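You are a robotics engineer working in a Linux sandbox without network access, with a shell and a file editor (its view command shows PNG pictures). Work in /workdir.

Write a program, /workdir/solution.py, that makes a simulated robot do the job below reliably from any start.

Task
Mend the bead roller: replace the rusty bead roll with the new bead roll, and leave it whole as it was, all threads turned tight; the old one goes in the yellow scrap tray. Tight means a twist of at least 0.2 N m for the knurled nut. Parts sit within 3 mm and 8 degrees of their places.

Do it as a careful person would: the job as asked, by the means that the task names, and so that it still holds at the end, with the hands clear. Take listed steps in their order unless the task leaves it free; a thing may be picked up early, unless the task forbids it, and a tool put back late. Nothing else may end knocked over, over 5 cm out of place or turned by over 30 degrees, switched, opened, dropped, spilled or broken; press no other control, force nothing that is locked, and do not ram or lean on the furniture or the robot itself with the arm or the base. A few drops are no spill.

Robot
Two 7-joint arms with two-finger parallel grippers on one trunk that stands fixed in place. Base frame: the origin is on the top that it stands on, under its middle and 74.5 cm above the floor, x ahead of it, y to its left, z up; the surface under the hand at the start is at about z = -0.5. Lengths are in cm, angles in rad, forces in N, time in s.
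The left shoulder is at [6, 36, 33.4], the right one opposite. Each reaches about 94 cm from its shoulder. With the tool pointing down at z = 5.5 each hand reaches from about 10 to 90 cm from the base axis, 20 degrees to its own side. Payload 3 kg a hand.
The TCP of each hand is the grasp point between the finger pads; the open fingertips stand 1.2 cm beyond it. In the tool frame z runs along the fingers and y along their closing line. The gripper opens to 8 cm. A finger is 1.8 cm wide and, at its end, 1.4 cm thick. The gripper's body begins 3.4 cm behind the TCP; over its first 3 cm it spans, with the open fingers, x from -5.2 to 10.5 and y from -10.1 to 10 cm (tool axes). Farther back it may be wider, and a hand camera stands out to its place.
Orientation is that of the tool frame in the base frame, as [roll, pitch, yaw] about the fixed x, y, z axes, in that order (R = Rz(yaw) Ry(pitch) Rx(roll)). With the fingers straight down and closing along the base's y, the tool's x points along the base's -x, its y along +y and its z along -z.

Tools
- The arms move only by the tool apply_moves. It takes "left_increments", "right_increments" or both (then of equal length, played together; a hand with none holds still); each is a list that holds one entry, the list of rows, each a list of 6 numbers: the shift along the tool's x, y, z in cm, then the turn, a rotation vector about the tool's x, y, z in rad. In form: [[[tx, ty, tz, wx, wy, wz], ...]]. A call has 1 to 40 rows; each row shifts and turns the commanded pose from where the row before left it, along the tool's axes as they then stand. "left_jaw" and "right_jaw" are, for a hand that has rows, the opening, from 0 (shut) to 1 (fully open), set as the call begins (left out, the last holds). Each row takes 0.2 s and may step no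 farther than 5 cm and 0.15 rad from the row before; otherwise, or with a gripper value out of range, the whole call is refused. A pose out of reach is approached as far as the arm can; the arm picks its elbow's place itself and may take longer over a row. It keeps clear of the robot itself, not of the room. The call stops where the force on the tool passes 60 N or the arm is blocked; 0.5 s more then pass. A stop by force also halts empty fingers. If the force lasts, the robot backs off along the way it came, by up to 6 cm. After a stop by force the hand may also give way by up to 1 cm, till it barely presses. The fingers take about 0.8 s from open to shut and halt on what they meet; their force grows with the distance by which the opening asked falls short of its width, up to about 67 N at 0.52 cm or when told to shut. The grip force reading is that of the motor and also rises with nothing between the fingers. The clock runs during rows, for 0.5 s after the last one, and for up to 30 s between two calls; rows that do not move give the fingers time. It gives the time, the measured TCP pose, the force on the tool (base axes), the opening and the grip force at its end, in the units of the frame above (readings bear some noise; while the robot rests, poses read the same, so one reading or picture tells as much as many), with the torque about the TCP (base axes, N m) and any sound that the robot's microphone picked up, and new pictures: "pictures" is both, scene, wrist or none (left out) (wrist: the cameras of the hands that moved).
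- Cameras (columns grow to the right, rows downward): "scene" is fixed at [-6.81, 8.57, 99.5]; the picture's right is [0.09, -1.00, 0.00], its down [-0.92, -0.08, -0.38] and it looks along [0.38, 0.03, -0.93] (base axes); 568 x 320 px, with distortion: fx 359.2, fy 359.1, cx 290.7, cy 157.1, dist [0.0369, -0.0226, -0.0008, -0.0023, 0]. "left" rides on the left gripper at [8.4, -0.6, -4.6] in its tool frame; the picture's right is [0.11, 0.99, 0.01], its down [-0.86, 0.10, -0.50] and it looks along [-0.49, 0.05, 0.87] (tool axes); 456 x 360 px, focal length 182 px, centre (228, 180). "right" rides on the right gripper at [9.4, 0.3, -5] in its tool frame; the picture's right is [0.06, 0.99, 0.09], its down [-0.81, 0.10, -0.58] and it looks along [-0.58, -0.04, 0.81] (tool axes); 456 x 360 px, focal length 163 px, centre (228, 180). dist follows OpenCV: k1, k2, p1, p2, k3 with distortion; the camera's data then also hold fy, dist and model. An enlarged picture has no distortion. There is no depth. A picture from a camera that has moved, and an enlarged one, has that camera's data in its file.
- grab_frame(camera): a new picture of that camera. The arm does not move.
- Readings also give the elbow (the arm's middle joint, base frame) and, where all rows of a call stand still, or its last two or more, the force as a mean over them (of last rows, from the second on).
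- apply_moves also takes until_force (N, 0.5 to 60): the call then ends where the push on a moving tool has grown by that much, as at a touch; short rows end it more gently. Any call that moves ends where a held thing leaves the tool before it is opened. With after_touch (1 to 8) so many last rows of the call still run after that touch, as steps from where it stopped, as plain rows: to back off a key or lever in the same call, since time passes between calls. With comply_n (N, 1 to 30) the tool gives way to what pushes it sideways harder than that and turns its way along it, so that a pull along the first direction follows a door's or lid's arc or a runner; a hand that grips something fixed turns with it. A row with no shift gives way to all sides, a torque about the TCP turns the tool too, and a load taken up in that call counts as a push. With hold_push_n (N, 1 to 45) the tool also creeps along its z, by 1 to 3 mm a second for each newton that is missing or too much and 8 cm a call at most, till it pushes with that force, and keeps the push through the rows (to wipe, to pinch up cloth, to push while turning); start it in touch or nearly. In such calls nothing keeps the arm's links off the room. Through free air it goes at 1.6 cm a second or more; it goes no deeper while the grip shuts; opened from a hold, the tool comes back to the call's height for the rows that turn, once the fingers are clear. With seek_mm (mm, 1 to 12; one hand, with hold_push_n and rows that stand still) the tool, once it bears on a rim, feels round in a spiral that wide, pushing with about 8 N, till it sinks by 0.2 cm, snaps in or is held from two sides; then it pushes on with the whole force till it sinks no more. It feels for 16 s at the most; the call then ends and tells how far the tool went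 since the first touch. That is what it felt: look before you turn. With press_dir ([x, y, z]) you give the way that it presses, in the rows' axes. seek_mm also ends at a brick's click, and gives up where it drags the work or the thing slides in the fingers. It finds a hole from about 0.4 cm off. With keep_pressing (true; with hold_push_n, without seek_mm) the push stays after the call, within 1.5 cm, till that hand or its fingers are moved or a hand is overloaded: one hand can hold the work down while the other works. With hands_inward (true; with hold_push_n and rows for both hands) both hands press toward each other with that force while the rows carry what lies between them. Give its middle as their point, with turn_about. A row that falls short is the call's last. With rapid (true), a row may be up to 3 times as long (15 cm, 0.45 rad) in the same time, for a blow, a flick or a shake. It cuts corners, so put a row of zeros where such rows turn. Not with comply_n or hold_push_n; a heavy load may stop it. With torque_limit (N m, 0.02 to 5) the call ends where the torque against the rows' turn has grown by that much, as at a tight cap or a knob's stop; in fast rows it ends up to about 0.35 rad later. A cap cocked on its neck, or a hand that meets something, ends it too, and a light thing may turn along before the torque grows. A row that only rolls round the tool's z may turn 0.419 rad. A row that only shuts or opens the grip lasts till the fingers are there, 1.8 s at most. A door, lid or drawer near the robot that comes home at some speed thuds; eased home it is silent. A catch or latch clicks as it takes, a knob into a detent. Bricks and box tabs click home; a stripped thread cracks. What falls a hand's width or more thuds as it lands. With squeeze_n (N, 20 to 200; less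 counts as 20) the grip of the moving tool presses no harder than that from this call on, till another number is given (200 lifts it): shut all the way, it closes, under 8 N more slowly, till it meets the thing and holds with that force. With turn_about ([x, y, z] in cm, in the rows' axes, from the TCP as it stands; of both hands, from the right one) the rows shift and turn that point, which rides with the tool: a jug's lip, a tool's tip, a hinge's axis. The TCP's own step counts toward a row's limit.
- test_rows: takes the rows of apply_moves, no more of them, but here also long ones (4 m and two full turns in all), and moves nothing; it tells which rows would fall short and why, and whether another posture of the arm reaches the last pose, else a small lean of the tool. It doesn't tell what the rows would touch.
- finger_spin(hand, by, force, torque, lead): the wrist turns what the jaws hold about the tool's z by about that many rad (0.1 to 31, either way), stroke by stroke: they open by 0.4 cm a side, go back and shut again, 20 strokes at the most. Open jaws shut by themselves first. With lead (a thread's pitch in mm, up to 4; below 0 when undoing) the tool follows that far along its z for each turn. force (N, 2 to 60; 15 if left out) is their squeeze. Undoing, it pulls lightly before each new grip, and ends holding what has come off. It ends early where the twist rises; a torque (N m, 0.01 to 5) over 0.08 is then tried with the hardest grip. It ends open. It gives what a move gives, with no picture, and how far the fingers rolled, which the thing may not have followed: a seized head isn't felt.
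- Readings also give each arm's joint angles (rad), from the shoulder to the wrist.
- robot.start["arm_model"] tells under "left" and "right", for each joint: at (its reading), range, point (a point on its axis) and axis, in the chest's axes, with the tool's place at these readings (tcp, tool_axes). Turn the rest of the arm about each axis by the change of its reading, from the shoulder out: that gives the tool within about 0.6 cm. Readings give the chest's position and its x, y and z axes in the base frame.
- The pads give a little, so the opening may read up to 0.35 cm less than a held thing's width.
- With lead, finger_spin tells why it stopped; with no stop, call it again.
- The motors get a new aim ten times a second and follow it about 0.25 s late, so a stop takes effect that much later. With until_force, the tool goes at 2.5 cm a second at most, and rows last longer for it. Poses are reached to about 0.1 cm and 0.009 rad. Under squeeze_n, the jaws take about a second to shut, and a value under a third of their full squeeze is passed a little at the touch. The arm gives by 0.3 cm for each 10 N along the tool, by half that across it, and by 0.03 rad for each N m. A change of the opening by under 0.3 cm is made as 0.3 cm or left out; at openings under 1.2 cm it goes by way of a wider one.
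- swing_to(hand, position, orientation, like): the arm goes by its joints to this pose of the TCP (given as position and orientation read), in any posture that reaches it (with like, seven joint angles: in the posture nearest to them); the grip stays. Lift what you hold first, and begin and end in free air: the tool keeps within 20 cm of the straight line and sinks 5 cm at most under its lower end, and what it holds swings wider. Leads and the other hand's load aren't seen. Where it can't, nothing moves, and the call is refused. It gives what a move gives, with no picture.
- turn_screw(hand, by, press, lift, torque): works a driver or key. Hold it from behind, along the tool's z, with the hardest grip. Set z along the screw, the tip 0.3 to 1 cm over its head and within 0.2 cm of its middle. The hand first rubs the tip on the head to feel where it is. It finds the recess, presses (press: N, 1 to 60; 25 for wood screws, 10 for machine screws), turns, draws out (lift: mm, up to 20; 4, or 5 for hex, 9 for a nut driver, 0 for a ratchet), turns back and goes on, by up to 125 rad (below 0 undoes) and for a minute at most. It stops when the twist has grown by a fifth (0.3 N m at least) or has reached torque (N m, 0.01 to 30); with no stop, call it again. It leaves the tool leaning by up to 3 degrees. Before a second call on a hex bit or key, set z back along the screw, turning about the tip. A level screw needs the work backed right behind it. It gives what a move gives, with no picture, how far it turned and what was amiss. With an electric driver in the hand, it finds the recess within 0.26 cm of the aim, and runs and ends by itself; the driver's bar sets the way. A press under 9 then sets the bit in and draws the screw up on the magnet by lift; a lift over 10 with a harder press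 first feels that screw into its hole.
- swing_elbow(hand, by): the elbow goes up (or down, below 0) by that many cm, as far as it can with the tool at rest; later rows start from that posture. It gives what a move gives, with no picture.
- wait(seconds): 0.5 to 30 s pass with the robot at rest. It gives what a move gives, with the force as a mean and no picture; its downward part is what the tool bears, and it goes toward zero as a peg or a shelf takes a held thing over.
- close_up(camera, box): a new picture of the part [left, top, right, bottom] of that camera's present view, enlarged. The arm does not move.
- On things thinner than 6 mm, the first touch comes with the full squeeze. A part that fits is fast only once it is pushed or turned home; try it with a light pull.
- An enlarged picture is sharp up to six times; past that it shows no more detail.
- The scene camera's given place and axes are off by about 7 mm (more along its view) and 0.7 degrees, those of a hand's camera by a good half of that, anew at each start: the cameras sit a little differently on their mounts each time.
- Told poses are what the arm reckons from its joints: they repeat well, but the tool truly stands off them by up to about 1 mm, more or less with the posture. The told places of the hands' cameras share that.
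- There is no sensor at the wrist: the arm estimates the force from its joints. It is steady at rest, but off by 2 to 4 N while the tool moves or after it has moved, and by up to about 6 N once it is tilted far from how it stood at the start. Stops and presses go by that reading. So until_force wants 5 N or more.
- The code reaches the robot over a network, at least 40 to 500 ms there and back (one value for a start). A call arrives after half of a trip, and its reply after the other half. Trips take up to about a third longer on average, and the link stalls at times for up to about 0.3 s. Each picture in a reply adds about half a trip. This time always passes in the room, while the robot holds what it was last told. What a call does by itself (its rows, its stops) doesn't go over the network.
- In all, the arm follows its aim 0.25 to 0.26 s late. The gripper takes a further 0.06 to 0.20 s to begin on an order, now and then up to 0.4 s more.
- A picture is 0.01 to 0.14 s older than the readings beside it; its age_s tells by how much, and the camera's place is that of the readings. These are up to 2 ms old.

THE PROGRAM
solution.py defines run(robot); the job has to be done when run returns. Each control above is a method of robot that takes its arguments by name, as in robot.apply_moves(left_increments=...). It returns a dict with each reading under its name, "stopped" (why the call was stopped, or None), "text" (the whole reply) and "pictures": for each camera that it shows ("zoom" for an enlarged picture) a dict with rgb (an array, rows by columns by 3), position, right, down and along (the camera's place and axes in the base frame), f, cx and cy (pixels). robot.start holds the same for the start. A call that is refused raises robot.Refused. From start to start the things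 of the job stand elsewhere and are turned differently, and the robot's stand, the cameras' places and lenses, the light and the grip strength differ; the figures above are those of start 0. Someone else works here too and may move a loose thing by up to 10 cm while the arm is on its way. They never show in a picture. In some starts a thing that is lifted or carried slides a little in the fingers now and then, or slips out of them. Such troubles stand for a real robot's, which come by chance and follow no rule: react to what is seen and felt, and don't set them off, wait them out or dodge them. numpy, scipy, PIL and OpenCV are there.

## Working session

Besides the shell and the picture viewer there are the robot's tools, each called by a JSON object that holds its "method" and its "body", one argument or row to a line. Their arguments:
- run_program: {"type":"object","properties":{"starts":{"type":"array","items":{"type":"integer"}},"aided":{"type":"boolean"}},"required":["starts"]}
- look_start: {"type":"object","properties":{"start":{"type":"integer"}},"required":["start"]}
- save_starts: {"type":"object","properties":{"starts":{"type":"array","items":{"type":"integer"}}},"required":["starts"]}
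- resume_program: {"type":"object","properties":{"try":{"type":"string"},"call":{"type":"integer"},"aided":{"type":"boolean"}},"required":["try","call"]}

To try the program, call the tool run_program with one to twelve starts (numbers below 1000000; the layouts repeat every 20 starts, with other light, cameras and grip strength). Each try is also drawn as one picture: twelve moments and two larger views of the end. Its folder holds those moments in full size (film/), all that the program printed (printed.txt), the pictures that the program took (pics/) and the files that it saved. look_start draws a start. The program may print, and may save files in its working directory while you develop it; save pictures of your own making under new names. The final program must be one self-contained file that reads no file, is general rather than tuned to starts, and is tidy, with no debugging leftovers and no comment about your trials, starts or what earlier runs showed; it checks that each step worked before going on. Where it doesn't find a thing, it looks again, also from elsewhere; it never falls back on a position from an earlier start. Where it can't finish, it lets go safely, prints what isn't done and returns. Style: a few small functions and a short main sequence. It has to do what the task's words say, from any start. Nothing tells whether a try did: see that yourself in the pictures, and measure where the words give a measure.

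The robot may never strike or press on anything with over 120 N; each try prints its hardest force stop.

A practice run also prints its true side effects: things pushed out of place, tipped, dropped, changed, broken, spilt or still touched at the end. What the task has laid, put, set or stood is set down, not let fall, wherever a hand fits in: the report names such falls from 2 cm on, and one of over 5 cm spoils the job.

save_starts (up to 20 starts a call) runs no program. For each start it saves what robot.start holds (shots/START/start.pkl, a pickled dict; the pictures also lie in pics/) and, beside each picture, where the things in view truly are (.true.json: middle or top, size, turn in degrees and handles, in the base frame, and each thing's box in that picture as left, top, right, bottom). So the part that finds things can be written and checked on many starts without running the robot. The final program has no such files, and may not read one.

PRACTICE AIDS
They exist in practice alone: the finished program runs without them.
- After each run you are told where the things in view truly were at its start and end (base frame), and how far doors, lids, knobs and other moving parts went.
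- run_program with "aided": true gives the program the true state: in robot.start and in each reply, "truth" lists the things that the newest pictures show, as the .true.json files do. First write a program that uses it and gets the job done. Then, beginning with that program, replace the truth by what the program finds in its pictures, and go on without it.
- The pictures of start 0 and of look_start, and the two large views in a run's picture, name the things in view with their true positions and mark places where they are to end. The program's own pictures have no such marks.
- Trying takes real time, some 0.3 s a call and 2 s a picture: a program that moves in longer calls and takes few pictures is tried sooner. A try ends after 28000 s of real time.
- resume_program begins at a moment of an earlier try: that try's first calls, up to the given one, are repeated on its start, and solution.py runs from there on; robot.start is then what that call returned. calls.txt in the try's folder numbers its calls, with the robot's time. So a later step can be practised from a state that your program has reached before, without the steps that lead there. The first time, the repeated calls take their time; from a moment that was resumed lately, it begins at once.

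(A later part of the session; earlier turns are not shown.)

{"method": "run_program", "body": {
  "starts": [72,73,74,75,76,77,78,79,80,81,82,83],
  "aided": true
}}

```text
start 72: the program ran to its end; ended at 5421 s after 2955 calls; force stops 0; side effects: br roll on the floor; br nut1 was dropped, not set down; picture: runs/035_start72/film.png
truly, at the start (base frame, cm): bead roller frame middle [35.7, -2.0, 5.1], turned -86.0 degrees; new bead roll middle [35.4, 38.4, 2.8], turned -59.0 degrees; bridge bar middle [35.7, -2.0, 9.1], turned -86.0 degrees; bearing keeper middle [35.4, 2.6, 7.6], turned -86.0 degrees; bearing keeper middle [36.0, -6.6, 7.6], turned -86.0 degrees; knurled nut middle [35.2, 5.4, 10.1], turned -86.0 degrees; knurled nut middle [36.2, -9.4, 10.3], turned -56.0 degrees; rusty bead roll middle [35.7, -2.0, 5.8], turned -86.0 degrees; yellow scrap tray top [33.2, -23.9, 0.4], turned -84.0 degrees; bead roller leaflet middle [61.6, -0.9, 13.2], turned -94.0 degrees; scrap tray middle [33.2, -23.9, 1.5], turned -84.0 degrees
truly, at the end (base frame, cm): bead roller frame middle [35.7, -2.0, 5.1], turned -86.0 degrees; bridge bar middle [54.1, -39.0, 0.3], turned -137.0 degrees; knurled nut middle [27.6, -12.6, 0.6], turned 83.0 degrees; rusty bead roll middle [33.2, -24.0, 2.1], turned -74.0 degrees; yellow scrap tray top [33.2, -23.9, 0.4], turned -84.0 degrees; orange t-shirt middle [28.0, 75.8, 4.1], its own corners (two of the hem, then the upper outer ends) [[17.1, 76.1, 0.7], [29.8, 76.9, 0.1], [18.1, 65.7, 1.0], [20.5, 82.8, 0.1]], the middle of its top edge [39.8, 73.4, 0.5], 13% lying open; roll rest middle [37.2, 37.5, 1.6], turned -95.0 degrees; shop rag middle [62.7, 83.5, 17.0], its own corners [[58.0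, 90.3, 16.2], [65.0, 91.1, 16.3], [74.8, 81.7, 18.8], [58.2, 71.6, 16.4]], 53% lying open
Trying again: the new roll is nowhere to be seen.
Trying again: the new roll is nowhere to be seen.
Trying again: the right arm does not reach that far.
Trying again: the new roll is nowhere to be seen.
Trying again: the new roll is nowhere to be seen.
Trying again: the new roll is nowhere to be seen.
Giving up: the new roll is nowhere to be seen. Not done: fit (new roll), fit (keeper), fit (keeper), fit (bridge bar), screw on (knurled nut), screw on (knurled nut), put back (bridge bar).
clock 5421 calls 2955 pics 1801 real 6052 cpu 1372

start 73: the program ran to its end; ended at 605 s after 283 calls; force stops 0; side effects: br nut0 was dropped, not set down; picture: runs/035_start73/film.png
truly, at the start (base frame, cm): bead roller frame middle [34.1, 8.2, 4.5], turned -111.0 degrees; new bead roll middle [36.6, 43.3, 2.1], turned 34.0 degrees; bridge bar middle [34.1, 8.2, 8.6], turned -111.0 degrees; bearing keeper middle [35.8, 12.7, 7.0], turned -111.0 degrees; bearing keeper middle [32.5, 3.7, 7.0], turned -111.0 degrees; knurled nut middle [36.8, 15.3, 9.8], turned 151.0 degrees; knurled nut middle [31.5, 1.1, 9.7], turned -117.0 degrees; rusty bead roll middle [34.1, 8.2, 5.2], turned -111.0 degrees; yellow scrap tray top [32.2, -17.9, -0.4], turned -115.0 degrees; bead roller leaflet middle [58.4, 20.9, 12.5], turned -92.0 degrees; roll rest middle [37.6, 43.3, 0.9], turned -94.0 degrees; scrap tray middle [32.2, -17.9, 0.6], turned -115.0 degrees
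truly, at the end (base frame, cm): bead roller frame middle [34.1, 8.3, 4.5], turned -110.0 degrees; new bead roll middle [36.6, 43.3, 2.1], turned 34.0 degrees; bridge bar middle [40.4, 0.4, -0.4], turned -127.0 degrees; bearing keeper middle [35.8, 12.7, 7.0], turned -110.0 degrees; bearing keeper middle [32.5, 3.8, 7.0], turned -110.0 degrees; knurled nut middle [33.1, 27.1, -0.1], turned 57.0 degrees; knurled nut middle [18.0, 5.9, -0.1], turned -134.0 degrees; rusty bead roll middle [34.2, 8.3, 5.2], turned -110.0 degrees; yellow scrap tray top [32.2, -17.9, -0.4], turned -115.0 degrees; roll rest middle [37.6, 43.3, 0.9], turned -94.0 degrees; orange t-shirt middle [23.3, 84.6, 3.3], its own corners (two of the hem, then the upper outer ends) [[12.3, 84.8, 0.0], [25.0, 85.7, -0.7], [13.4, 74.4, 0.3], [15.7, 91.5, -0.7]], the middle of its top edge [35.1, 82.3, -0.3], 13% lying open
Trying again: no hand can get at the bridge bar.
Trying again: no hand can get at the bridge bar.
Trying again: no hand can get at the bridge bar.
Trying again: no hand can get at the bridge bar.
Trying again: no hand can get at the bridge bar.
Trying again: no hand can get at the bridge bar.
Giving up: no hand can get at the bridge bar. Not done: lay aside (bridge bar), lay aside (keeper), lay aside (keeper), scrap (rusty roll), fit (new roll), fit (keeper), fit (keeper), fit (bridge bar), screw on (knurled nut), screw on (knurled nut), put back (bridge bar).
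clock 605 calls 283 pics 136 real 765 cpu 84

start 74: the program ran to its end; ended at 662 s after 315 calls; force stops 0; side effects: br nut1 was dropped, not set down; picture: runs/035_start74/film.png
truly, at the start (base frame, cm): bead roller frame middle [28.2, 11.6, 5.3], turned -105.0 degrees; new bead roll middle [27.6, 40.8, 2.9], turned -38.0 degrees; bridge bar middle [28.2, 11.6, 9.6], turned -105.0 degrees; bearing keeper middle [29.5, 16.3, 7.9], turned -105.0 degrees; bearing keeper middle [26.9, 6.9, 7.9], turned -105.0 degrees; knurled nut middle [30.2, 19.2, 10.8], turned -60.0 degrees; knurled nut middle [26.1, 4.1, 10.6], turned -105.0 degrees; rusty bead roll middle [28.2, 11.6, 6.1], turned -105.0 degrees; yellow scrap tray top [35.9, -14.0, 0.3], turned -54.0 degrees; bead roller leaflet middle [56.5, 14.6, 13.2], turned -90.0 degrees; roll rest middle [26.3, 42.8, 1.7], turned -92.0 degrees
truly, at the end (base frame, cm): 
Trying again: the right arm does not reach that far.
Trying again: the right arm does not reach that far.
Trying again: the right arm does not reach that far.
Trying again: the right arm does not reach that far.
Trying again: the right arm does not reach that far.
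Trying again: the right arm does not reach that far.
Giving up: the right arm does not reach that far. Not done: lay aside (keeper), scrap (rusty roll), fit (new roll), fit (keeper), fit (keeper), fit (bridge bar), screw on (knurled nut), screw on (knurled nut), put back (bridge bar).
Trying again: the right arm does not reach that far.
Trying again: the right arm does not reach that far.
Trying again: the right arm does not reach that far.
Trying again: the right arm does not reach that far.
Trying again: the right arm does not reach that far.
Trying again: the right arm does not reach that far.
Trying again: the right arm does not reach that far.
The hands are not clear: the right arm does not reach that far.
clock 662 calls 315 pics 112 real 1027 cpu 155

start 75: the program ran to its end; ended at 1597 s after 806 calls; force stops 0; side effects: none; picture: runs/035_start75/film.png
truly, at the start (base frame, cm): bead roller frame middle [38.8, 10.3, 4.9], turned -108.0 degrees; new bead roll middle [31.8, 37.9, 2.4], turned 140.0 degrees; bridge bar middle [38.8, 10.3, 9.2], turned -108.0 degrees; bearing keeper middle [40.3, 15.1, 7.5], turned -108.0 degrees; bearing keeper middle [37.3, 5.6, 7.5], turned -108.0 degrees; knurled nut middle [41.2, 17.9, 10.4], turned -74.0 degrees; knurled nut middle [36.4, 2.7, 10.3], turned -108.0 degrees; rusty bead roll middle [38.8, 10.3, 5.7], turned -108.0 degrees; yellow scrap tray top [36.8, -21.9, -0.2], turned -122.0 degrees; bead roller leaflet middle [59.7, 2.8, 12.6], turned -90.0 degrees; scrap tray middle [36.8, -21.9, 0.9], turned -122.0 degrees; roll rest middle [33.2, 37.1, 1.2], turned -90.0 degrees
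truly, at the end (base frame, cm): bead roller frame middle [38.8, 10.2, 4.9], turned -108.0 degrees; new bead roll middle [38.8, 10.3, 5.6], turned 72.0 degrees; bridge bar middle [46.9, -4.5, -0.2], turned -78.0 degrees; bearing keeper middle [40.2, 15.0, 7.5], turned -108.0 degrees; bearing keeper middle [37.2, 5.4, 7.5], turned 73.0 degrees; knurled nut middle [27.0, 22.3, 0.1], turned -97.0 degrees; knurled nut middle [30.2, -6.0, 0.1], turned -79.0 degrees; rusty bead roll middle [36.8, -21.8, 1.6], turned -135.0 degrees; yellow scrap tray top [36.8, -21.9, -0.2], turned -122.0 degrees; roll rest middle [33.0, 37.0, 1.2], turned -89.0 degrees
Trying again: the keeper was not where it had been.
Trying again: no hand can get at the bridge bar.
Trying again: no hand can get at the bridge bar.
Trying again: no hand can get at the bridge bar.
Trying again: no hand can get at the bridge bar.
Trying again: no hand can get at the bridge bar.
Trying again: no hand can get at the bridge bar.
Giving up: no hand can get at the bridge bar. Not done: fit (bridge bar), screw on (knurled nut), screw on (knurled nut), put back (bridge bar).
clock 1597 calls 806 pics 379 real 2089 cpu 387

start 76: the program ran to its end; ended at 719 s after 335 calls; force stops 0; side effects: br bridge was dropped, not set down; picture: runs/035_start76/film.png
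truly, at the start (base frame, cm): bead roller frame middle [21.6, 15.5, 4.5], turned -5.0 degrees; new bead roll middle [25.3, 33.3, 2.1], turned -179.0 degrees; bridge bar middle [21.6, 15.5, 8.6], turned -5.0 degrees; bearing keeper middle [16.8, 15.8, 7.0], turned -5.0 degrees; bearing keeper middle [26.3, 15.1, 7.0], turned -5.0 degrees; knurled nut middle [14.0, 16.1, 9.9], turned 72.0 degrees; knurled nut middle [29.1, 14.8, 9.8], turned -145.0 degrees; rusty bead roll middle [21.6, 15.5, 5.2], turned -5.0 degrees; bead roller leaflet middle [50.7, 3.1, 12.5], turned -98.0 degrees; shop rag middle [54.8, 85.1, 16.3], its own corners [[50.4, 92.1, 15.5], [57.4, 92.6, 15.6], [66.9, 82.8, 18.1], [49.8, 73.4, 15.7]], 53% lying open; roll rest middle [26.1, 35.3, 1.0], turned -90.0 degrees
truly, at the end (base frame, cm): bead roller frame middle [24.8, 11.3, 4.5], turned -5.0 degrees; new bead roll middle [25.3, 33.3, 2.1], turned -179.0 degrees; bridge bar middle [30.9, -10.5, -0.4], turned -74.0 degrees; bearing keeper middle [20.1, 11.7, 7.0], turned -5.0 degrees; bearing keeper middle [29.5, 10.9, 7.0], turned -5.0 degrees; knurled nut middle [18.0, 0.0, -0.1], turned 58.0 degrees; knurled nut middle [36.1, 24.0, -0.1], turned 47.0 degrees; rusty bead roll middle [24.8, 11.3, 5.2], turned -5.0 degrees; yellow scrap tray top [23.0, -18.1, -0.4], turned -82.0 degrees; shop rag middle [54.8, 85.1, 16.3], its own corners [[50.4, 92.1, 15.5], [57.4, 92.6, 15.6], [66.9, 82.8, 18.1], [49.8, 73.4, 15.7]], 53% lying open; roll rest middle [26.1, 35.3, 1.0], turned -90.0 degrees; orange t-shirt middle [19.9, 78.8, 3.4], its own corners (two of the hem, then the upper outer ends) [[9.0, 79.6, 0.0], [21.7, 79.9, -0.6], [9.5, 69.1, 0.3], [12.6, 86.1, -0.6]], the middle of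 its top edge [31.6, 75.9, -0.2], 13% lying open
Trying again: no hand can get at the bridge bar.
Trying again: no hand can get at the bridge bar.
Trying again: no hand can get at the bridge bar.
Trying again: no hand can get at the bridge bar.
Trying again: no hand can get at the bridge bar.
Trying again: no hand can get at the bridge bar.
Giving up: no hand can get at the bridge bar. Not done: lay aside (bridge bar), lay aside (keeper), lay aside (keeper), scrap (rusty roll), fit (new roll), fit (keeper), fit (keeper), fit (bridge bar), screw on (knurled nut), screw on (knurled nut), put back (bridge bar).
clock 719 calls 335 pics 155 real 968 cpu 98

start 77: the program ran to its end; ended at 840 s after 394 calls; force stops 0; side effects: none; picture: runs/035_start77/film.png
truly, at the start (base frame, cm): bead roller frame middle [25.1, 5.2, 5.0], turned -163.0 degrees; new bead roll middle [34.2, 34.6, 2.6], turned 22.0 degrees; bridge bar middle [25.1, 5.2, 9.1], turned -163.0 degrees; bearing keeper middle [29.7, 6.6, 7.5], turned -163.0 degrees; bearing keeper middle [20.6, 3.8, 7.5], turned -163.0 degrees; knurled nut middle [32.5, 7.5, 10.2], turned -163.0 degrees; knurled nut middle [17.8, 2.9, 10.2], turned -163.0 degrees; rusty bead roll middle [25.1, 5.2, 5.7], turned -163.0 degrees; yellow scrap tray top [31.5, -15.1, 0.1], turned -90.0 degrees; bead roller leaflet middle [55.6, 21.2, 12.9], turned -79.0 degrees; scrap tray middle [31.5, -15.1, 1.2], turned -90.0 degrees
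truly, at the end (base frame, cm): bead roller frame middle [25.2, 5.1, 5.0], turned -163.0 degrees; new bead roll middle [34.2, 34.6, 2.6], turned 22.0 degrees; bridge bar middle [25.2, 5.1, 9.1], turned -163.0 degrees; bearing keeper middle [29.8, 6.5, 7.5], turned -163.0 degrees; bearing keeper middle [20.6, 3.7, 7.5], turned -163.0 degrees; knurled nut middle [36.2, 50.8, 0.3], turned 123.0 degrees; knurled nut middle [45.3, -13.6, 0.3], turned -82.0 degrees; rusty bead roll middle [25.2, 5.1, 5.7], turned -163.0 degrees; yellow scrap tray top [31.5, -15.1, 0.1], turned -90.0 degrees; roll rest middle [33.3, 36.5, 1.4], turned -51.0 degrees; shop rag middle [49.4, 90.3, 16.7], its own corners [[44.0, 96.5, 15.9], [50.9, 98.1, 16.0], [61.7, 89.8, 18.5], [46.2, 77.9, 16.1]], 53% lying open; orange t-shirt middle [15.8, 78.8, 3.8], its own corners (two of the hem, then the upper outer ends) [[4.9, 77.9, 0.4], [17.4, 80.1, -0.2], [7.0, 67.7, 0.7], [7.5, 85.0, -0.2]], the middle of its top edge [27.8, 77.7, 0.2], 13% lying open
Trying again: no hand can get at the knurled nut.
Trying again: the right arm does not reach that far.
Trying again: the right arm does not reach that far.
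Trying again: the right arm does not reach that far.
Trying again: the right arm does not reach that far.
Trying again: the right arm does not reach that far.
Trying again: the right arm does not reach that far.
Trying again: the right arm does not reach that far.
Giving up: the right arm does not reach that far. Not done: lay aside (bridge bar), lay aside (keeper), lay aside (keeper), scrap (rusty roll), fit (new roll), fit (keeper), fit (keeper), fit (bridge bar), screw on (knurled nut), screw on (knurled nut), put back (bridge bar).
clock 840 calls 394 pics 166 real 1206 cpu 169

start 78: the program ran to its end; ended at 713 s after 302 calls; force stops 0; side effects: none; picture: runs/035_start78/film.png
truly, at the start (base frame, cm): bead roller frame middle [25.8, 10.5, 5.0], turned -144.0 degrees; new bead roll middle [33.8, 38.3, 2.9], turned 97.0 degrees; bridge bar middle [25.8, 10.5, 9.0], turned -144.0 degrees; bearing keeper middle [29.6, 13.3, 7.5], turned -144.0 degrees; bearing keeper middle [21.9, 7.7, 7.5], turned -144.0 degrees; knurled nut middle [31.9, 15.0, 10.2], turned 149.0 degrees; knurled nut middle [19.6, 6.0, 10.1], turned -144.0 degrees; rusty bead roll middle [25.8, 10.5, 5.7], turned -144.0 degrees; yellow scrap tray top [36.2, -11.2, 0.1], turned -130.0 degrees; bead roller leaflet middle [60.8, 15.6, 13.0], turned -91.0 degrees; scrap tray middle [36.2, -11.2, 1.2], turned -130.0 degrees; roll rest middle [33.9, 38.3, 1.4], turned -83.0 degrees
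truly, at the end (base frame, cm): bead roller frame middle [23.5, 10.3, 5.0], turned -149.0 degrees; new bead roll middle [33.8, 38.3, 2.9], turned 97.0 degrees; bridge bar middle [23.4, 10.2, 9.0], turned -150.0 degrees; bearing keeper middle [27.6, 12.7, 7.5], turned -149.0 degrees; bearing keeper middle [19.4, 7.8, 7.5], turned -149.0 degrees; knurled nut middle [42.0, 24.0, 0.4], turned -176.0 degrees; knurled nut middle [16.0, 1.4, 0.4], turned -4.0 degrees; rusty bead roll middle [23.5, 10.2, 5.7], turned -149.0 degrees; yellow scrap tray top [36.2, -11.2, 0.1], turned -130.0 degrees; roll rest middle [33.9, 38.3, 1.4], turned -83.0 degrees; orange t-shirt middle [26.2, 81.9, 3.8], its own corners (two of the hem, then the upper outer ends) [[15.2, 82.1, 0.5], [27.9, 83.0, -0.2], [16.3, 71.7, 0.8], [18.6, 88.8, -0.2]], the middle of its top edge [38.0, 79.5, 0.2], 13% lying open; shop rag middle [60.8, 89.8, 16.8], its own corners [[56.0, 96.6, 15.9], [63.0, 97.5, 16.0], [72.9, 88.1, 18.6], [56.3, 77.9, 16.2]], 53% lying open
Trying again: the knurled nut slipped out of the fingers.
Trying again: no hand can get at the knurled nut.
Trying again: no hand can get at the knurled nut.
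Trying again: no hand can get at the knurled nut.
Trying again: no hand can get at the knurled nut.
Trying again: no hand can get at the knurled nut.
Trying again: no hand can get at the knurled nut.
Giving up: the right arm does not reach that far. Not done: lay aside (knurled nut), lay aside (bridge bar), lay aside (keeper), lay aside (keeper), scrap (rusty roll), fit (new roll), fit (keeper), fit (keeper), fit (bridge bar), screw on (knurled nut), screw on (knurled nut), put back (bridge bar).
clock 713 calls 302 pics 130 real 1088 cpu 185

start 79: the program ran to its end; ended at 535 s after 209 calls; force stops 0; side effects: none; picture: runs/035_start79/film.png
truly, at the start (base frame, cm): bead roller frame middle [31.6, 9.5, 5.3], turned -169.0 degrees; new bead roll middle [35.8, 41.5, 2.9], turned 27.0 degrees; bridge bar middle [31.6, 9.5, 9.5], turned -169.0 degrees; bearing keeper middle [36.4, 10.5, 7.9], turned -169.0 degrees; bearing keeper middle [26.8, 8.6, 7.9], turned -169.0 degrees; knurled nut middle [39.2, 11.0, 10.7], turned -13.0 degrees; knurled nut middle [24.0, 8.0, 10.8], turned -113.0 degrees; rusty bead roll middle [31.6, 9.5, 6.1], turned -169.0 degrees; yellow scrap tray top [38.2, -21.6, 0.3], turned -114.0 degrees; bead roller leaflet middle [59.8, 8.2, 13.2], turned -90.0 degrees; roll rest middle [33.9, 42.1, 1.7], turned -108.0 degrees; scrap tray middle [38.2, -21.6, 1.4], turned -114.0 degrees
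truly, at the end (base frame, cm): bead roller frame middle [31.6, 9.5, 5.3], turned -169.0 degrees; new bead roll middle [35.8, 41.5, 2.9], turned 27.0 degrees; bridge bar middle [31.6, 9.5, 9.5], turned -169.0 degrees; bearing keeper middle [36.3, 10.5, 7.9], turned -169.0 degrees; bearing keeper middle [26.8, 8.6, 7.9], turned -169.0 degrees; knurled nut middle [38.2, 13.0, 1.8], turned 171.0 degrees; knurled nut middle [24.0, 8.0, 10.8], turned -113.0 degrees; rusty bead roll middle [31.6, 9.6, 6.1], turned -169.0 degrees; yellow scrap tray top [38.2, -21.6, 0.3], turned -114.0 degrees; roll rest middle [33.9, 42.1, 1.7], turned -108.0 degrees; shop rag middle [52.1, 90.5, 17.0], its own corners [[46.6, 96.7, 16.2], [53.5, 98.3, 16.3], [64.3, 90.1, 18.8], [49.0, 78.1, 16.4]], 53% lying open; orange t-shirt middle [18.6, 78.8, 4.0], its own corners (two of the hem, then the upper outer ends) [[7.7, 77.8, 0.7], [20.2, 80.1, 0.1], [9.8, 67.6, 1.0], [10.3, 84.9, 0.1]], the middle of its top edge [30.6, 77.8, 0.5], 13% lying open
Trying again: no hand can get at the knurled nut.
Trying again: no hand can get at the knurled nut.
Trying again: no hand can get at the knurled nut.
Trying again: no hand can get at the knurled nut.
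Trying again: no hand can get at the knurled nut.
Trying again: no hand can get at the knurled nut.
Giving up: no hand can get at the knurled nut. Not done: lay aside (knurled nut), unscrew (knurled nut), lay aside (knurled nut), lay aside (bridge bar), lay aside (keeper), lay aside (keeper), scrap (rusty roll), fit (new roll), fit (keeper), fit (keeper), fit (bridge bar), screw on (knurled nut), screw on (knurled nut), put back (bridge bar).
clock 535 calls 209 pics 105 real 807 cpu 155

start 80: the program ran to its end; ended at 935 s after 442 calls; force stops 0; side effects: br bridge was dropped, not set down; picture: runs/035_start80/film.png
truly, at the start (base frame, cm): bead roller frame middle [28.7, 10.1, 5.0], turned -125.0 degrees; new bead roll middle [27.6, 41.6, 2.5], turned 37.0 degrees; bridge bar middle [28.7, 10.1, 9.2], turned -125.0 degrees; knurled nut middle [33.3, 16.6, 10.4], turned -103.0 degrees; knurled nut middle [24.2, 3.6, 10.4], turned -163.0 degrees; rusty bead roll middle [28.7, 10.1, 5.7], turned -125.0 degrees; yellow scrap tray top [23.7, -13.0, -0.1], turned -87.0 degrees; bead roller leaflet middle [52.5, 5.4, 12.8], turned -91.0 degrees; roll rest middle [26.8, 41.9, 1.3], turned -88.0 degrees
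truly, at the end (base frame, cm): bead roller frame middle [28.6, 10.1, 5.0], turned -125.0 degrees; new bead roll middle [27.6, 41.6, 2.5], turned 37.0 degrees; bridge bar middle [38.8, -1.1, -0.1], turned -86.0 degrees; bearing keeper middle [31.3, 14.2, 7.6], turned -125.0 degrees; bearing keeper middle [25.8, 6.0, 7.6], turned -124.0 degrees; knurled nut middle [35.9, 27.2, 0.2], turned 66.0 degrees; knurled nut middle [38.7, 36.1, 0.2], turned -149.0 degrees; rusty bead roll middle [28.5, 10.1, 5.7], turned -124.0 degrees; yellow scrap tray top [23.7, -13.0, -0.1], turned -87.0 degrees; roll rest middle [26.8, 41.9, 1.3], turned -88.0 degrees; shop rag middle [56.1, 88.4, 16.6], its own corners [[51.5, 95.3, 15.8], [58.6, 96.0, 15.8], [68.1, 86.2, 18.4], [51.3, 76.6, 16.0]], 53% lying open; orange t-shirt middle [21.2, 81.5, 3.6], its own corners (two of the hem, then the upper outer ends) [[10.3, 82.2, 0.3], [23.0, 82.6, -0.3], [11.0, 71.7, 0.6], [13.9, 88.7, -0.4]], the middle of its top edge [33.0, 78.8, 0.1], 13% lying open
Trying again: the right arm does not reach that far.
Trying again: the knurled nut was not where it had been.
Trying again: the knurled nut was not where it had been.
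Trying again: no hand can get at the bridge bar.
Trying again: no hand can get at the bridge bar.
Trying again: no hand can get at the bridge bar.
Trying again: no hand can get at the bridge bar.
Trying again: no hand can get at the bridge bar.
Trying again: no hand can get at the bridge bar.
Giving up: no hand can get at the bridge bar. Not done: lay aside (bridge bar), lay aside (keeper), lay aside (keeper), scrap (rusty roll), fit (new roll), fit (keeper), fit (keeper), fit (bridge bar), screw on (knurled nut), screw on (knurled nut), put back (bridge bar).
clock 935 calls 442 pics 208 real 1275 cpu 160

start 81: the program ran to its end; ended at 1065 s after 555 calls; force stops 0; side effects: none; picture: runs/035_start81/film.png
truly, at the start (base frame, cm): bead roller frame middle [22.5, 11.0, 5.3], turned -125.0 degrees; new bead roll middle [32.1, 36.6, 2.8], turned 157.0 degrees; bridge bar middle [22.5, 11.0, 9.6], turned -125.0 degrees; knurled nut middle [27.1, 17.6, 10.9], turned -169.0 degrees; knurled nut middle [18.0, 4.4, 10.9], turned -111.0 degrees; yellow scrap tray top [22.3, -15.7, 0.2], turned -111.0 degrees; bead roller leaflet middle [51.7, 9.4, 13.1], turned -92.0 degrees; roll rest middle [32.9, 38.7, 1.6], turned -96.0 degrees
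truly, at the end (base frame, cm): bead roller frame middle [22.5, 10.8, 5.3], turned -125.0 degrees; new bead roll middle [32.1, 36.6, 2.8], turned 157.0 degrees; bridge bar middle [27.6, 2.4, 0.2], turned -126.0 degrees; bearing keeper middle [25.3, 14.9, 8.0], turned -125.0 degrees; bearing keeper middle [19.7, 6.7, 8.0], turned -125.0 degrees; knurled nut middle [33.0, 24.1, 0.5], turned -161.0 degrees; knurled nut middle [32.9, 0.1, 0.5], turned 65.0 degrees; rusty bead roll middle [22.4, 10.8, 6.1], turned -125.0 degrees; yellow scrap tray top [22.2, -16.2, 0.2], turned -109.0 degrees; roll rest middle [32.9, 38.7, 1.6], turned -96.0 degrees; shop rag middle [53.9, 89.5, 16.9], its own corners [[49.3, 96.3, 16.0], [56.3, 97.1, 16.1], [66.1, 87.5, 18.7], [49.3, 77.6, 16.3]], 53% lying open; orange t-shirt middle [19.2, 82.1, 3.9], its own corners (two of the hem, then the upper outer ends) [[8.3, 82.6, 0.6], [21.0, 83.2, -0.1], [9.2, 72.1, 0.9], [11.8, 89.2, -0.1]], the middle of its top edge [31.0, 79.6, 0.3], 13% lying open
Trying again: the knurled nut does not come free.
Trying again: the knurled nut does not come free.
Trying again: the knurled nut does not come free.
Trying again: the knurled nut does not come free.
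Trying again: the knurled nut does not come free.
Trying again: the knurled nut does not come free.
Trying again: the knurled nut does not come free.
Trying again: no hand can get at the bridge bar.
Trying again: no hand can get at the bridge bar.
Trying again: no hand can get at the bridge bar.
Trying again: no hand can get at the bridge bar.
Trying again: no hand can get at the bridge bar.
Trying again: no hand can get at the bridge bar.
Giving up: no hand can get at the bridge bar. Not done: lay aside (bridge bar), lay aside (keeper), lay aside (keeper), scrap (rusty roll), fit (new roll), fit (keeper), fit (keeper), fit (bridge bar), screw on (knurled nut), screw on (knurled nut), put back (bridge bar).
clock 1065 calls 555 pics 264 real 1395 cpu 212

start 82: the program ran to its end; ended at 1510 s after 718 calls; force stops 2, the hardest at 62 N; side effects: none; picture: runs/035_start82/film.png
truly, at the start (base frame, cm): bead roller frame middle [21.3, 1.1, 5.2], turned -82.0 degrees; new bead roll middle [23.5, 33.4, 2.8], turned -167.0 degrees; bridge bar middle [21.3, 1.1, 9.3], turned -82.0 degrees; knurled nut middle [20.2, 8.6, 10.5], turned 79.0 degrees; knurled nut middle [22.4, -6.5, 10.4], turned 39.0 degrees; rusty bead roll middle [21.3, 1.1, 6.0], turned -82.0 degrees; yellow scrap tray top [28.1, -27.1, 0.3], turned -112.0 degrees; bead roller leaflet middle [51.5, 12.4, 13.2], turned -85.0 degrees; scrap tray middle [28.1, -27.1, 1.4], turned -112.0 degrees
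truly, at the end (base frame, cm): bead roller frame middle [21.0, 4.9, 5.2], turned -81.0 degrees; new bead roll middle [21.0, 4.8, 5.9], turned 98.0 degrees; bridge bar middle [51.0, -36.0, 0.3], turned -150.0 degrees; bearing keeper middle [20.3, 9.5, 7.7], turned 99.0 degrees; bearing keeper middle [47.0, -22.7, 1.0], turned 144.0 degrees; knurled nut middle [33.1, 12.0, 0.6], turned 30.0 degrees; knurled nut middle [54.0, -21.0, 0.6], turned -104.0 degrees; rusty bead roll middle [29.9, -25.6, 2.1], turned 75.0 degrees; yellow scrap tray top [28.5, -27.1, 0.3], turned -113.0 degrees; scrap tray middle [28.5, -27.1, 1.4], turned -113.0 degrees; shop rag middle [42.6, 83.1, 17.0], its own corners [[37.1, 89.2, 16.2], [43.9, 90.9, 16.3], [54.8, 82.7, 18.8], [39.5, 70.7, 16.4]], 53% lying open; roll rest middle [22.4, 34.2, 1.7], turned -79.0 degrees; orange t-shirt middle [9.1, 71.2, 4.1], its own corners (two of the hem, then the upper outer ends) [[-1.8, 70.3, 0.7], [10.7, 72.6, 0.1], [0.4, 60.1, 1.0], [0.8, 77.3, 0.1]], the middle of its top edge [21.1, 70.3, 0.5], 13% lying open
Trying again: the keeper slipped out of the fingers.
Trying again: the right arm does not reach that far.
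Trying again: the right arm does not reach that far.
Trying again: the right arm does not reach that far.
Trying again: the right arm does not reach that far.
Trying again: the right arm does not reach that far.
Trying again: the right arm does not reach that far.
Giving up: the right arm does not reach that far. Not done: fit (keeper), fit (bridge bar), screw on (knurled nut), screw on (knurled nut), put back (bridge bar).
Trying again: the right arm does not reach that far.
Trying again: the right arm does not reach that far.
Trying again: the right arm does not reach that far.
Trying again: the right arm does not reach that far.
Trying again: the right arm does not reach that far.
Trying again: the right arm does not reach that far.
Trying again: the right arm does not reach that far.
The hands are not clear: the right arm does not reach that far.
clock 1510 calls 718 pics 310 real 2035 cpu 395

start 83: the program ran to its end; ended at 1135 s after 503 calls; force stops 0; side effects: br nut1 was dropped, not set down; picture: runs/035_start83/film.png
truly, at the start (base frame, cm): bead roller frame middle [28.9, 21.4, 4.7], turned -115.0 degrees; new bead roll middle [28.5, 47.1, 2.2], turned 152.0 degrees; bridge bar middle [28.9, 21.4, 8.9], turned -115.0 degrees; bearing keeper middle [30.9, 25.8, 7.3], turned -115.0 degrees; bearing keeper middle [26.8, 16.9, 7.3], turned -115.0 degrees; knurled nut middle [32.2, 28.5, 10.0], turned -115.0 degrees; knurled nut middle [25.6, 14.3, 10.0], turned -115.0 degrees; rusty bead roll middle [28.9, 21.4, 5.4], turned -115.0 degrees; yellow scrap tray top [33.1, -11.4, -0.3], turned -88.0 degrees; bead roller leaflet middle [56.7, 19.9, 12.5], turned -92.0 degrees; roll rest middle [27.7, 45.9, 1.0], turned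 -93.0 degrees; scrap tray middle [33.1, -11.4, 0.8], turned -88.0 degrees
truly, at the end (base frame, cm): bead roller frame middle [28.8, 21.3, 4.7], turned -115.0 degrees; new bead roll middle [28.5, 47.1, 2.2], turned 152.0 degrees; bridge bar middle [54.1, -30.1, -0.3], turned -105.0 degrees; bearing keeper middle [30.9, 25.8, 7.3], turned -115.0 degrees; bearing keeper middle [36.1, 1.9, 0.3], turned -90.0 degrees; knurled nut middle [50.6, -15.1, 0.0], turned 37.0 degrees; knurled nut middle [18.0, 3.1, 0.0], turned 1.0 degrees; rusty bead roll middle [28.7, 21.3, 5.4], turned -115.0 degrees; yellow scrap tray top [33.1, -11.4, -0.3], turned -88.0 degrees; roll rest middle [27.7, 45.9, 1.0], turned -93.0 degrees; shop rag middle [54.2, 92.0, 16.3], its own corners [[49.1, 98.5, 15.5], [56.1, 99.7, 15.6], [66.4, 90.8, 18.1], [50.3, 79.8, 15.7]], 53% lying open; orange t-shirt middle [20.0, 82.4, 3.4], its own corners (two of the hem, then the upper outer ends) [[9.0, 82.2, 0.0], [21.7, 83.7, -0.6], [10.5, 71.9, 0.3], [12.1, 89.1, -0.6]], the middle of its top edge [31.9, 80.7, -0.2], 13% lying open
Trying again: the keeper was not where it had been.
Trying again: the keeper was not where it had been.
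Trying again: the keeper was not where it had been.
Trying again: the keeper was not where it had been.
Trying again: the keeper was not where it had been.
Trying again: the keeper was not where it had been.
Giving up: the keeper was not where it had been. Not done: lay aside (keeper), lay aside (keeper), scrap (rusty roll), fit (new roll), fit (keeper), fit (keeper), fit (bridge bar), screw on (knurled nut), screw on (knurled nut), put back (bridge bar).
clock 1135 calls 503 pics 232 real 1535 cpu 293
```

```bash
cd /workdir
cat dev/lg.py; for s in 74 77 82; do echo == $s; grep -n "TROUBLE" runs/035_start$s/log.txt | head -12; done
```

```text
"""lg.py RUN from to : compact log lines;  lg.py RUN t [before after]: around troubles"""
import sys,re
L=open('/workdir/runs/%s/log.txt'%sys.argv[1]).read().split('\n')
def short(l,q='q' in sys.argv):
    if not q: l=re.sub(r' q \[.*?\]','',l)
    l=re.sub(r'stopped in row (\d+) \(\w+ hand\): ',r'STOP\1 ',l).replace('the force on the tool changed by as much as was asked','touch')
    l=re.sub(r'; the commanded pose.*','',l).replace('apply_ ','').replace("'",'').replace('until_force','uf').replace('squeeze_n','sq').replace('right_','').replace('left_','').replace('torque_limit','tl')
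    return re.sub(r' +',' ',l).replace('[ ','[').replace(' ]',']')[:210]
if sys.argv[2]=='t':
    b,a=int(sys.argv[3]),int(sys.argv[4]); keep=set(); n=0
    for i,l in enumerate(L):
        if 'TROUBLE' in l and n<int((sys.argv+[99])[5]): keep|=set(range(max(0,i-b),min(len(L),i+a+1))); n+=1
    for i in sorted(keep): print(('' if i-1 in keep else '--\n')+short(L[i]))
else:
    for l in L:
        w=l.split()
        if len(w)>1 and w[1].isdigit() and int(sys.argv[2])<=int(w[1])<=int(sys.argv[3]): print(short(l))
== 74
82: 146.1  69    !! TROUBLE DROP knu
149: 279.4 127    !! TROUBLE DROP knu
179: 341.1 157    !! TROUBLE DROP bri
213: 396.7 191    !! TROUBLE DROP kee
265: 497.9 240    !! TROUBLE DROP kee
326: 601.5 281     !! TROUBLE the right arm does not reach that far
331: 604.8 284   !! TROUBLE the right arm does not reach that far
336: 608.8 287   !! TROUBLE the right arm does not reach that far
341: 612.0 290   !! TROUBLE the right arm does not reach that far
346: 615.5 293   !! TROUBLE the right arm does not reach that far
351: 619.8 296   !! TROUBLE the right arm does not reach that far
356: 623.1 299   !! TROUBLE the right arm does not reach that far
== 77
90: 162.0  74    !! TROUBLE DROP knu
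233: 389.9 183    !! TROUBLE DROP knu
250: 429.6 205    !! TROUBLE no hand can get at the knurled nut
436: 802.6 379    !! TROUBLE the right arm does not reach that far
442: 806.8 381    !! TROUBLE the right arm does not reach that far
448: 811.4 383    !! TROUBLE the right arm does not reach that far
454: 815.5 385    !! TROUBLE the right arm does not reach that far
460: 820.4 387    !! TROUBLE the right arm does not reach that far
466: 825.2 389    !! TROUBLE the right arm does not reach that far
472: 829.5 391    !! TROUBLE the right arm does not reach that far
478: 834.0 393    !! TROUBLE the right arm does not reach that far
== 82
64: 119.0  57    !! TROUBLE DROP knu
134: 258.8 117    !! TROUBLE DROP knu
338: 559.8 274    !! TROUBLE DROP bri
388: 635.7 319    !! TROUBLE DROP kee
440: 738.0 367    !! TROUBLE DROP kee
495: 843.1 416   !! TROUBLE DROP rus
552: 921.2 461    !! TROUBLE DROP new
611:1009.0 510    !! TROUBLE DROP kee
640:1090.5 542    !! TROUBLE the keeper slipped out of the fingers
792:1323.3 649    !! TROUBLE DROP kee
830:1417.1 690     !! TROUBLE the right arm does not reach that far
834:1424.3 692   !! TROUBLE the right arm does not reach that far
```

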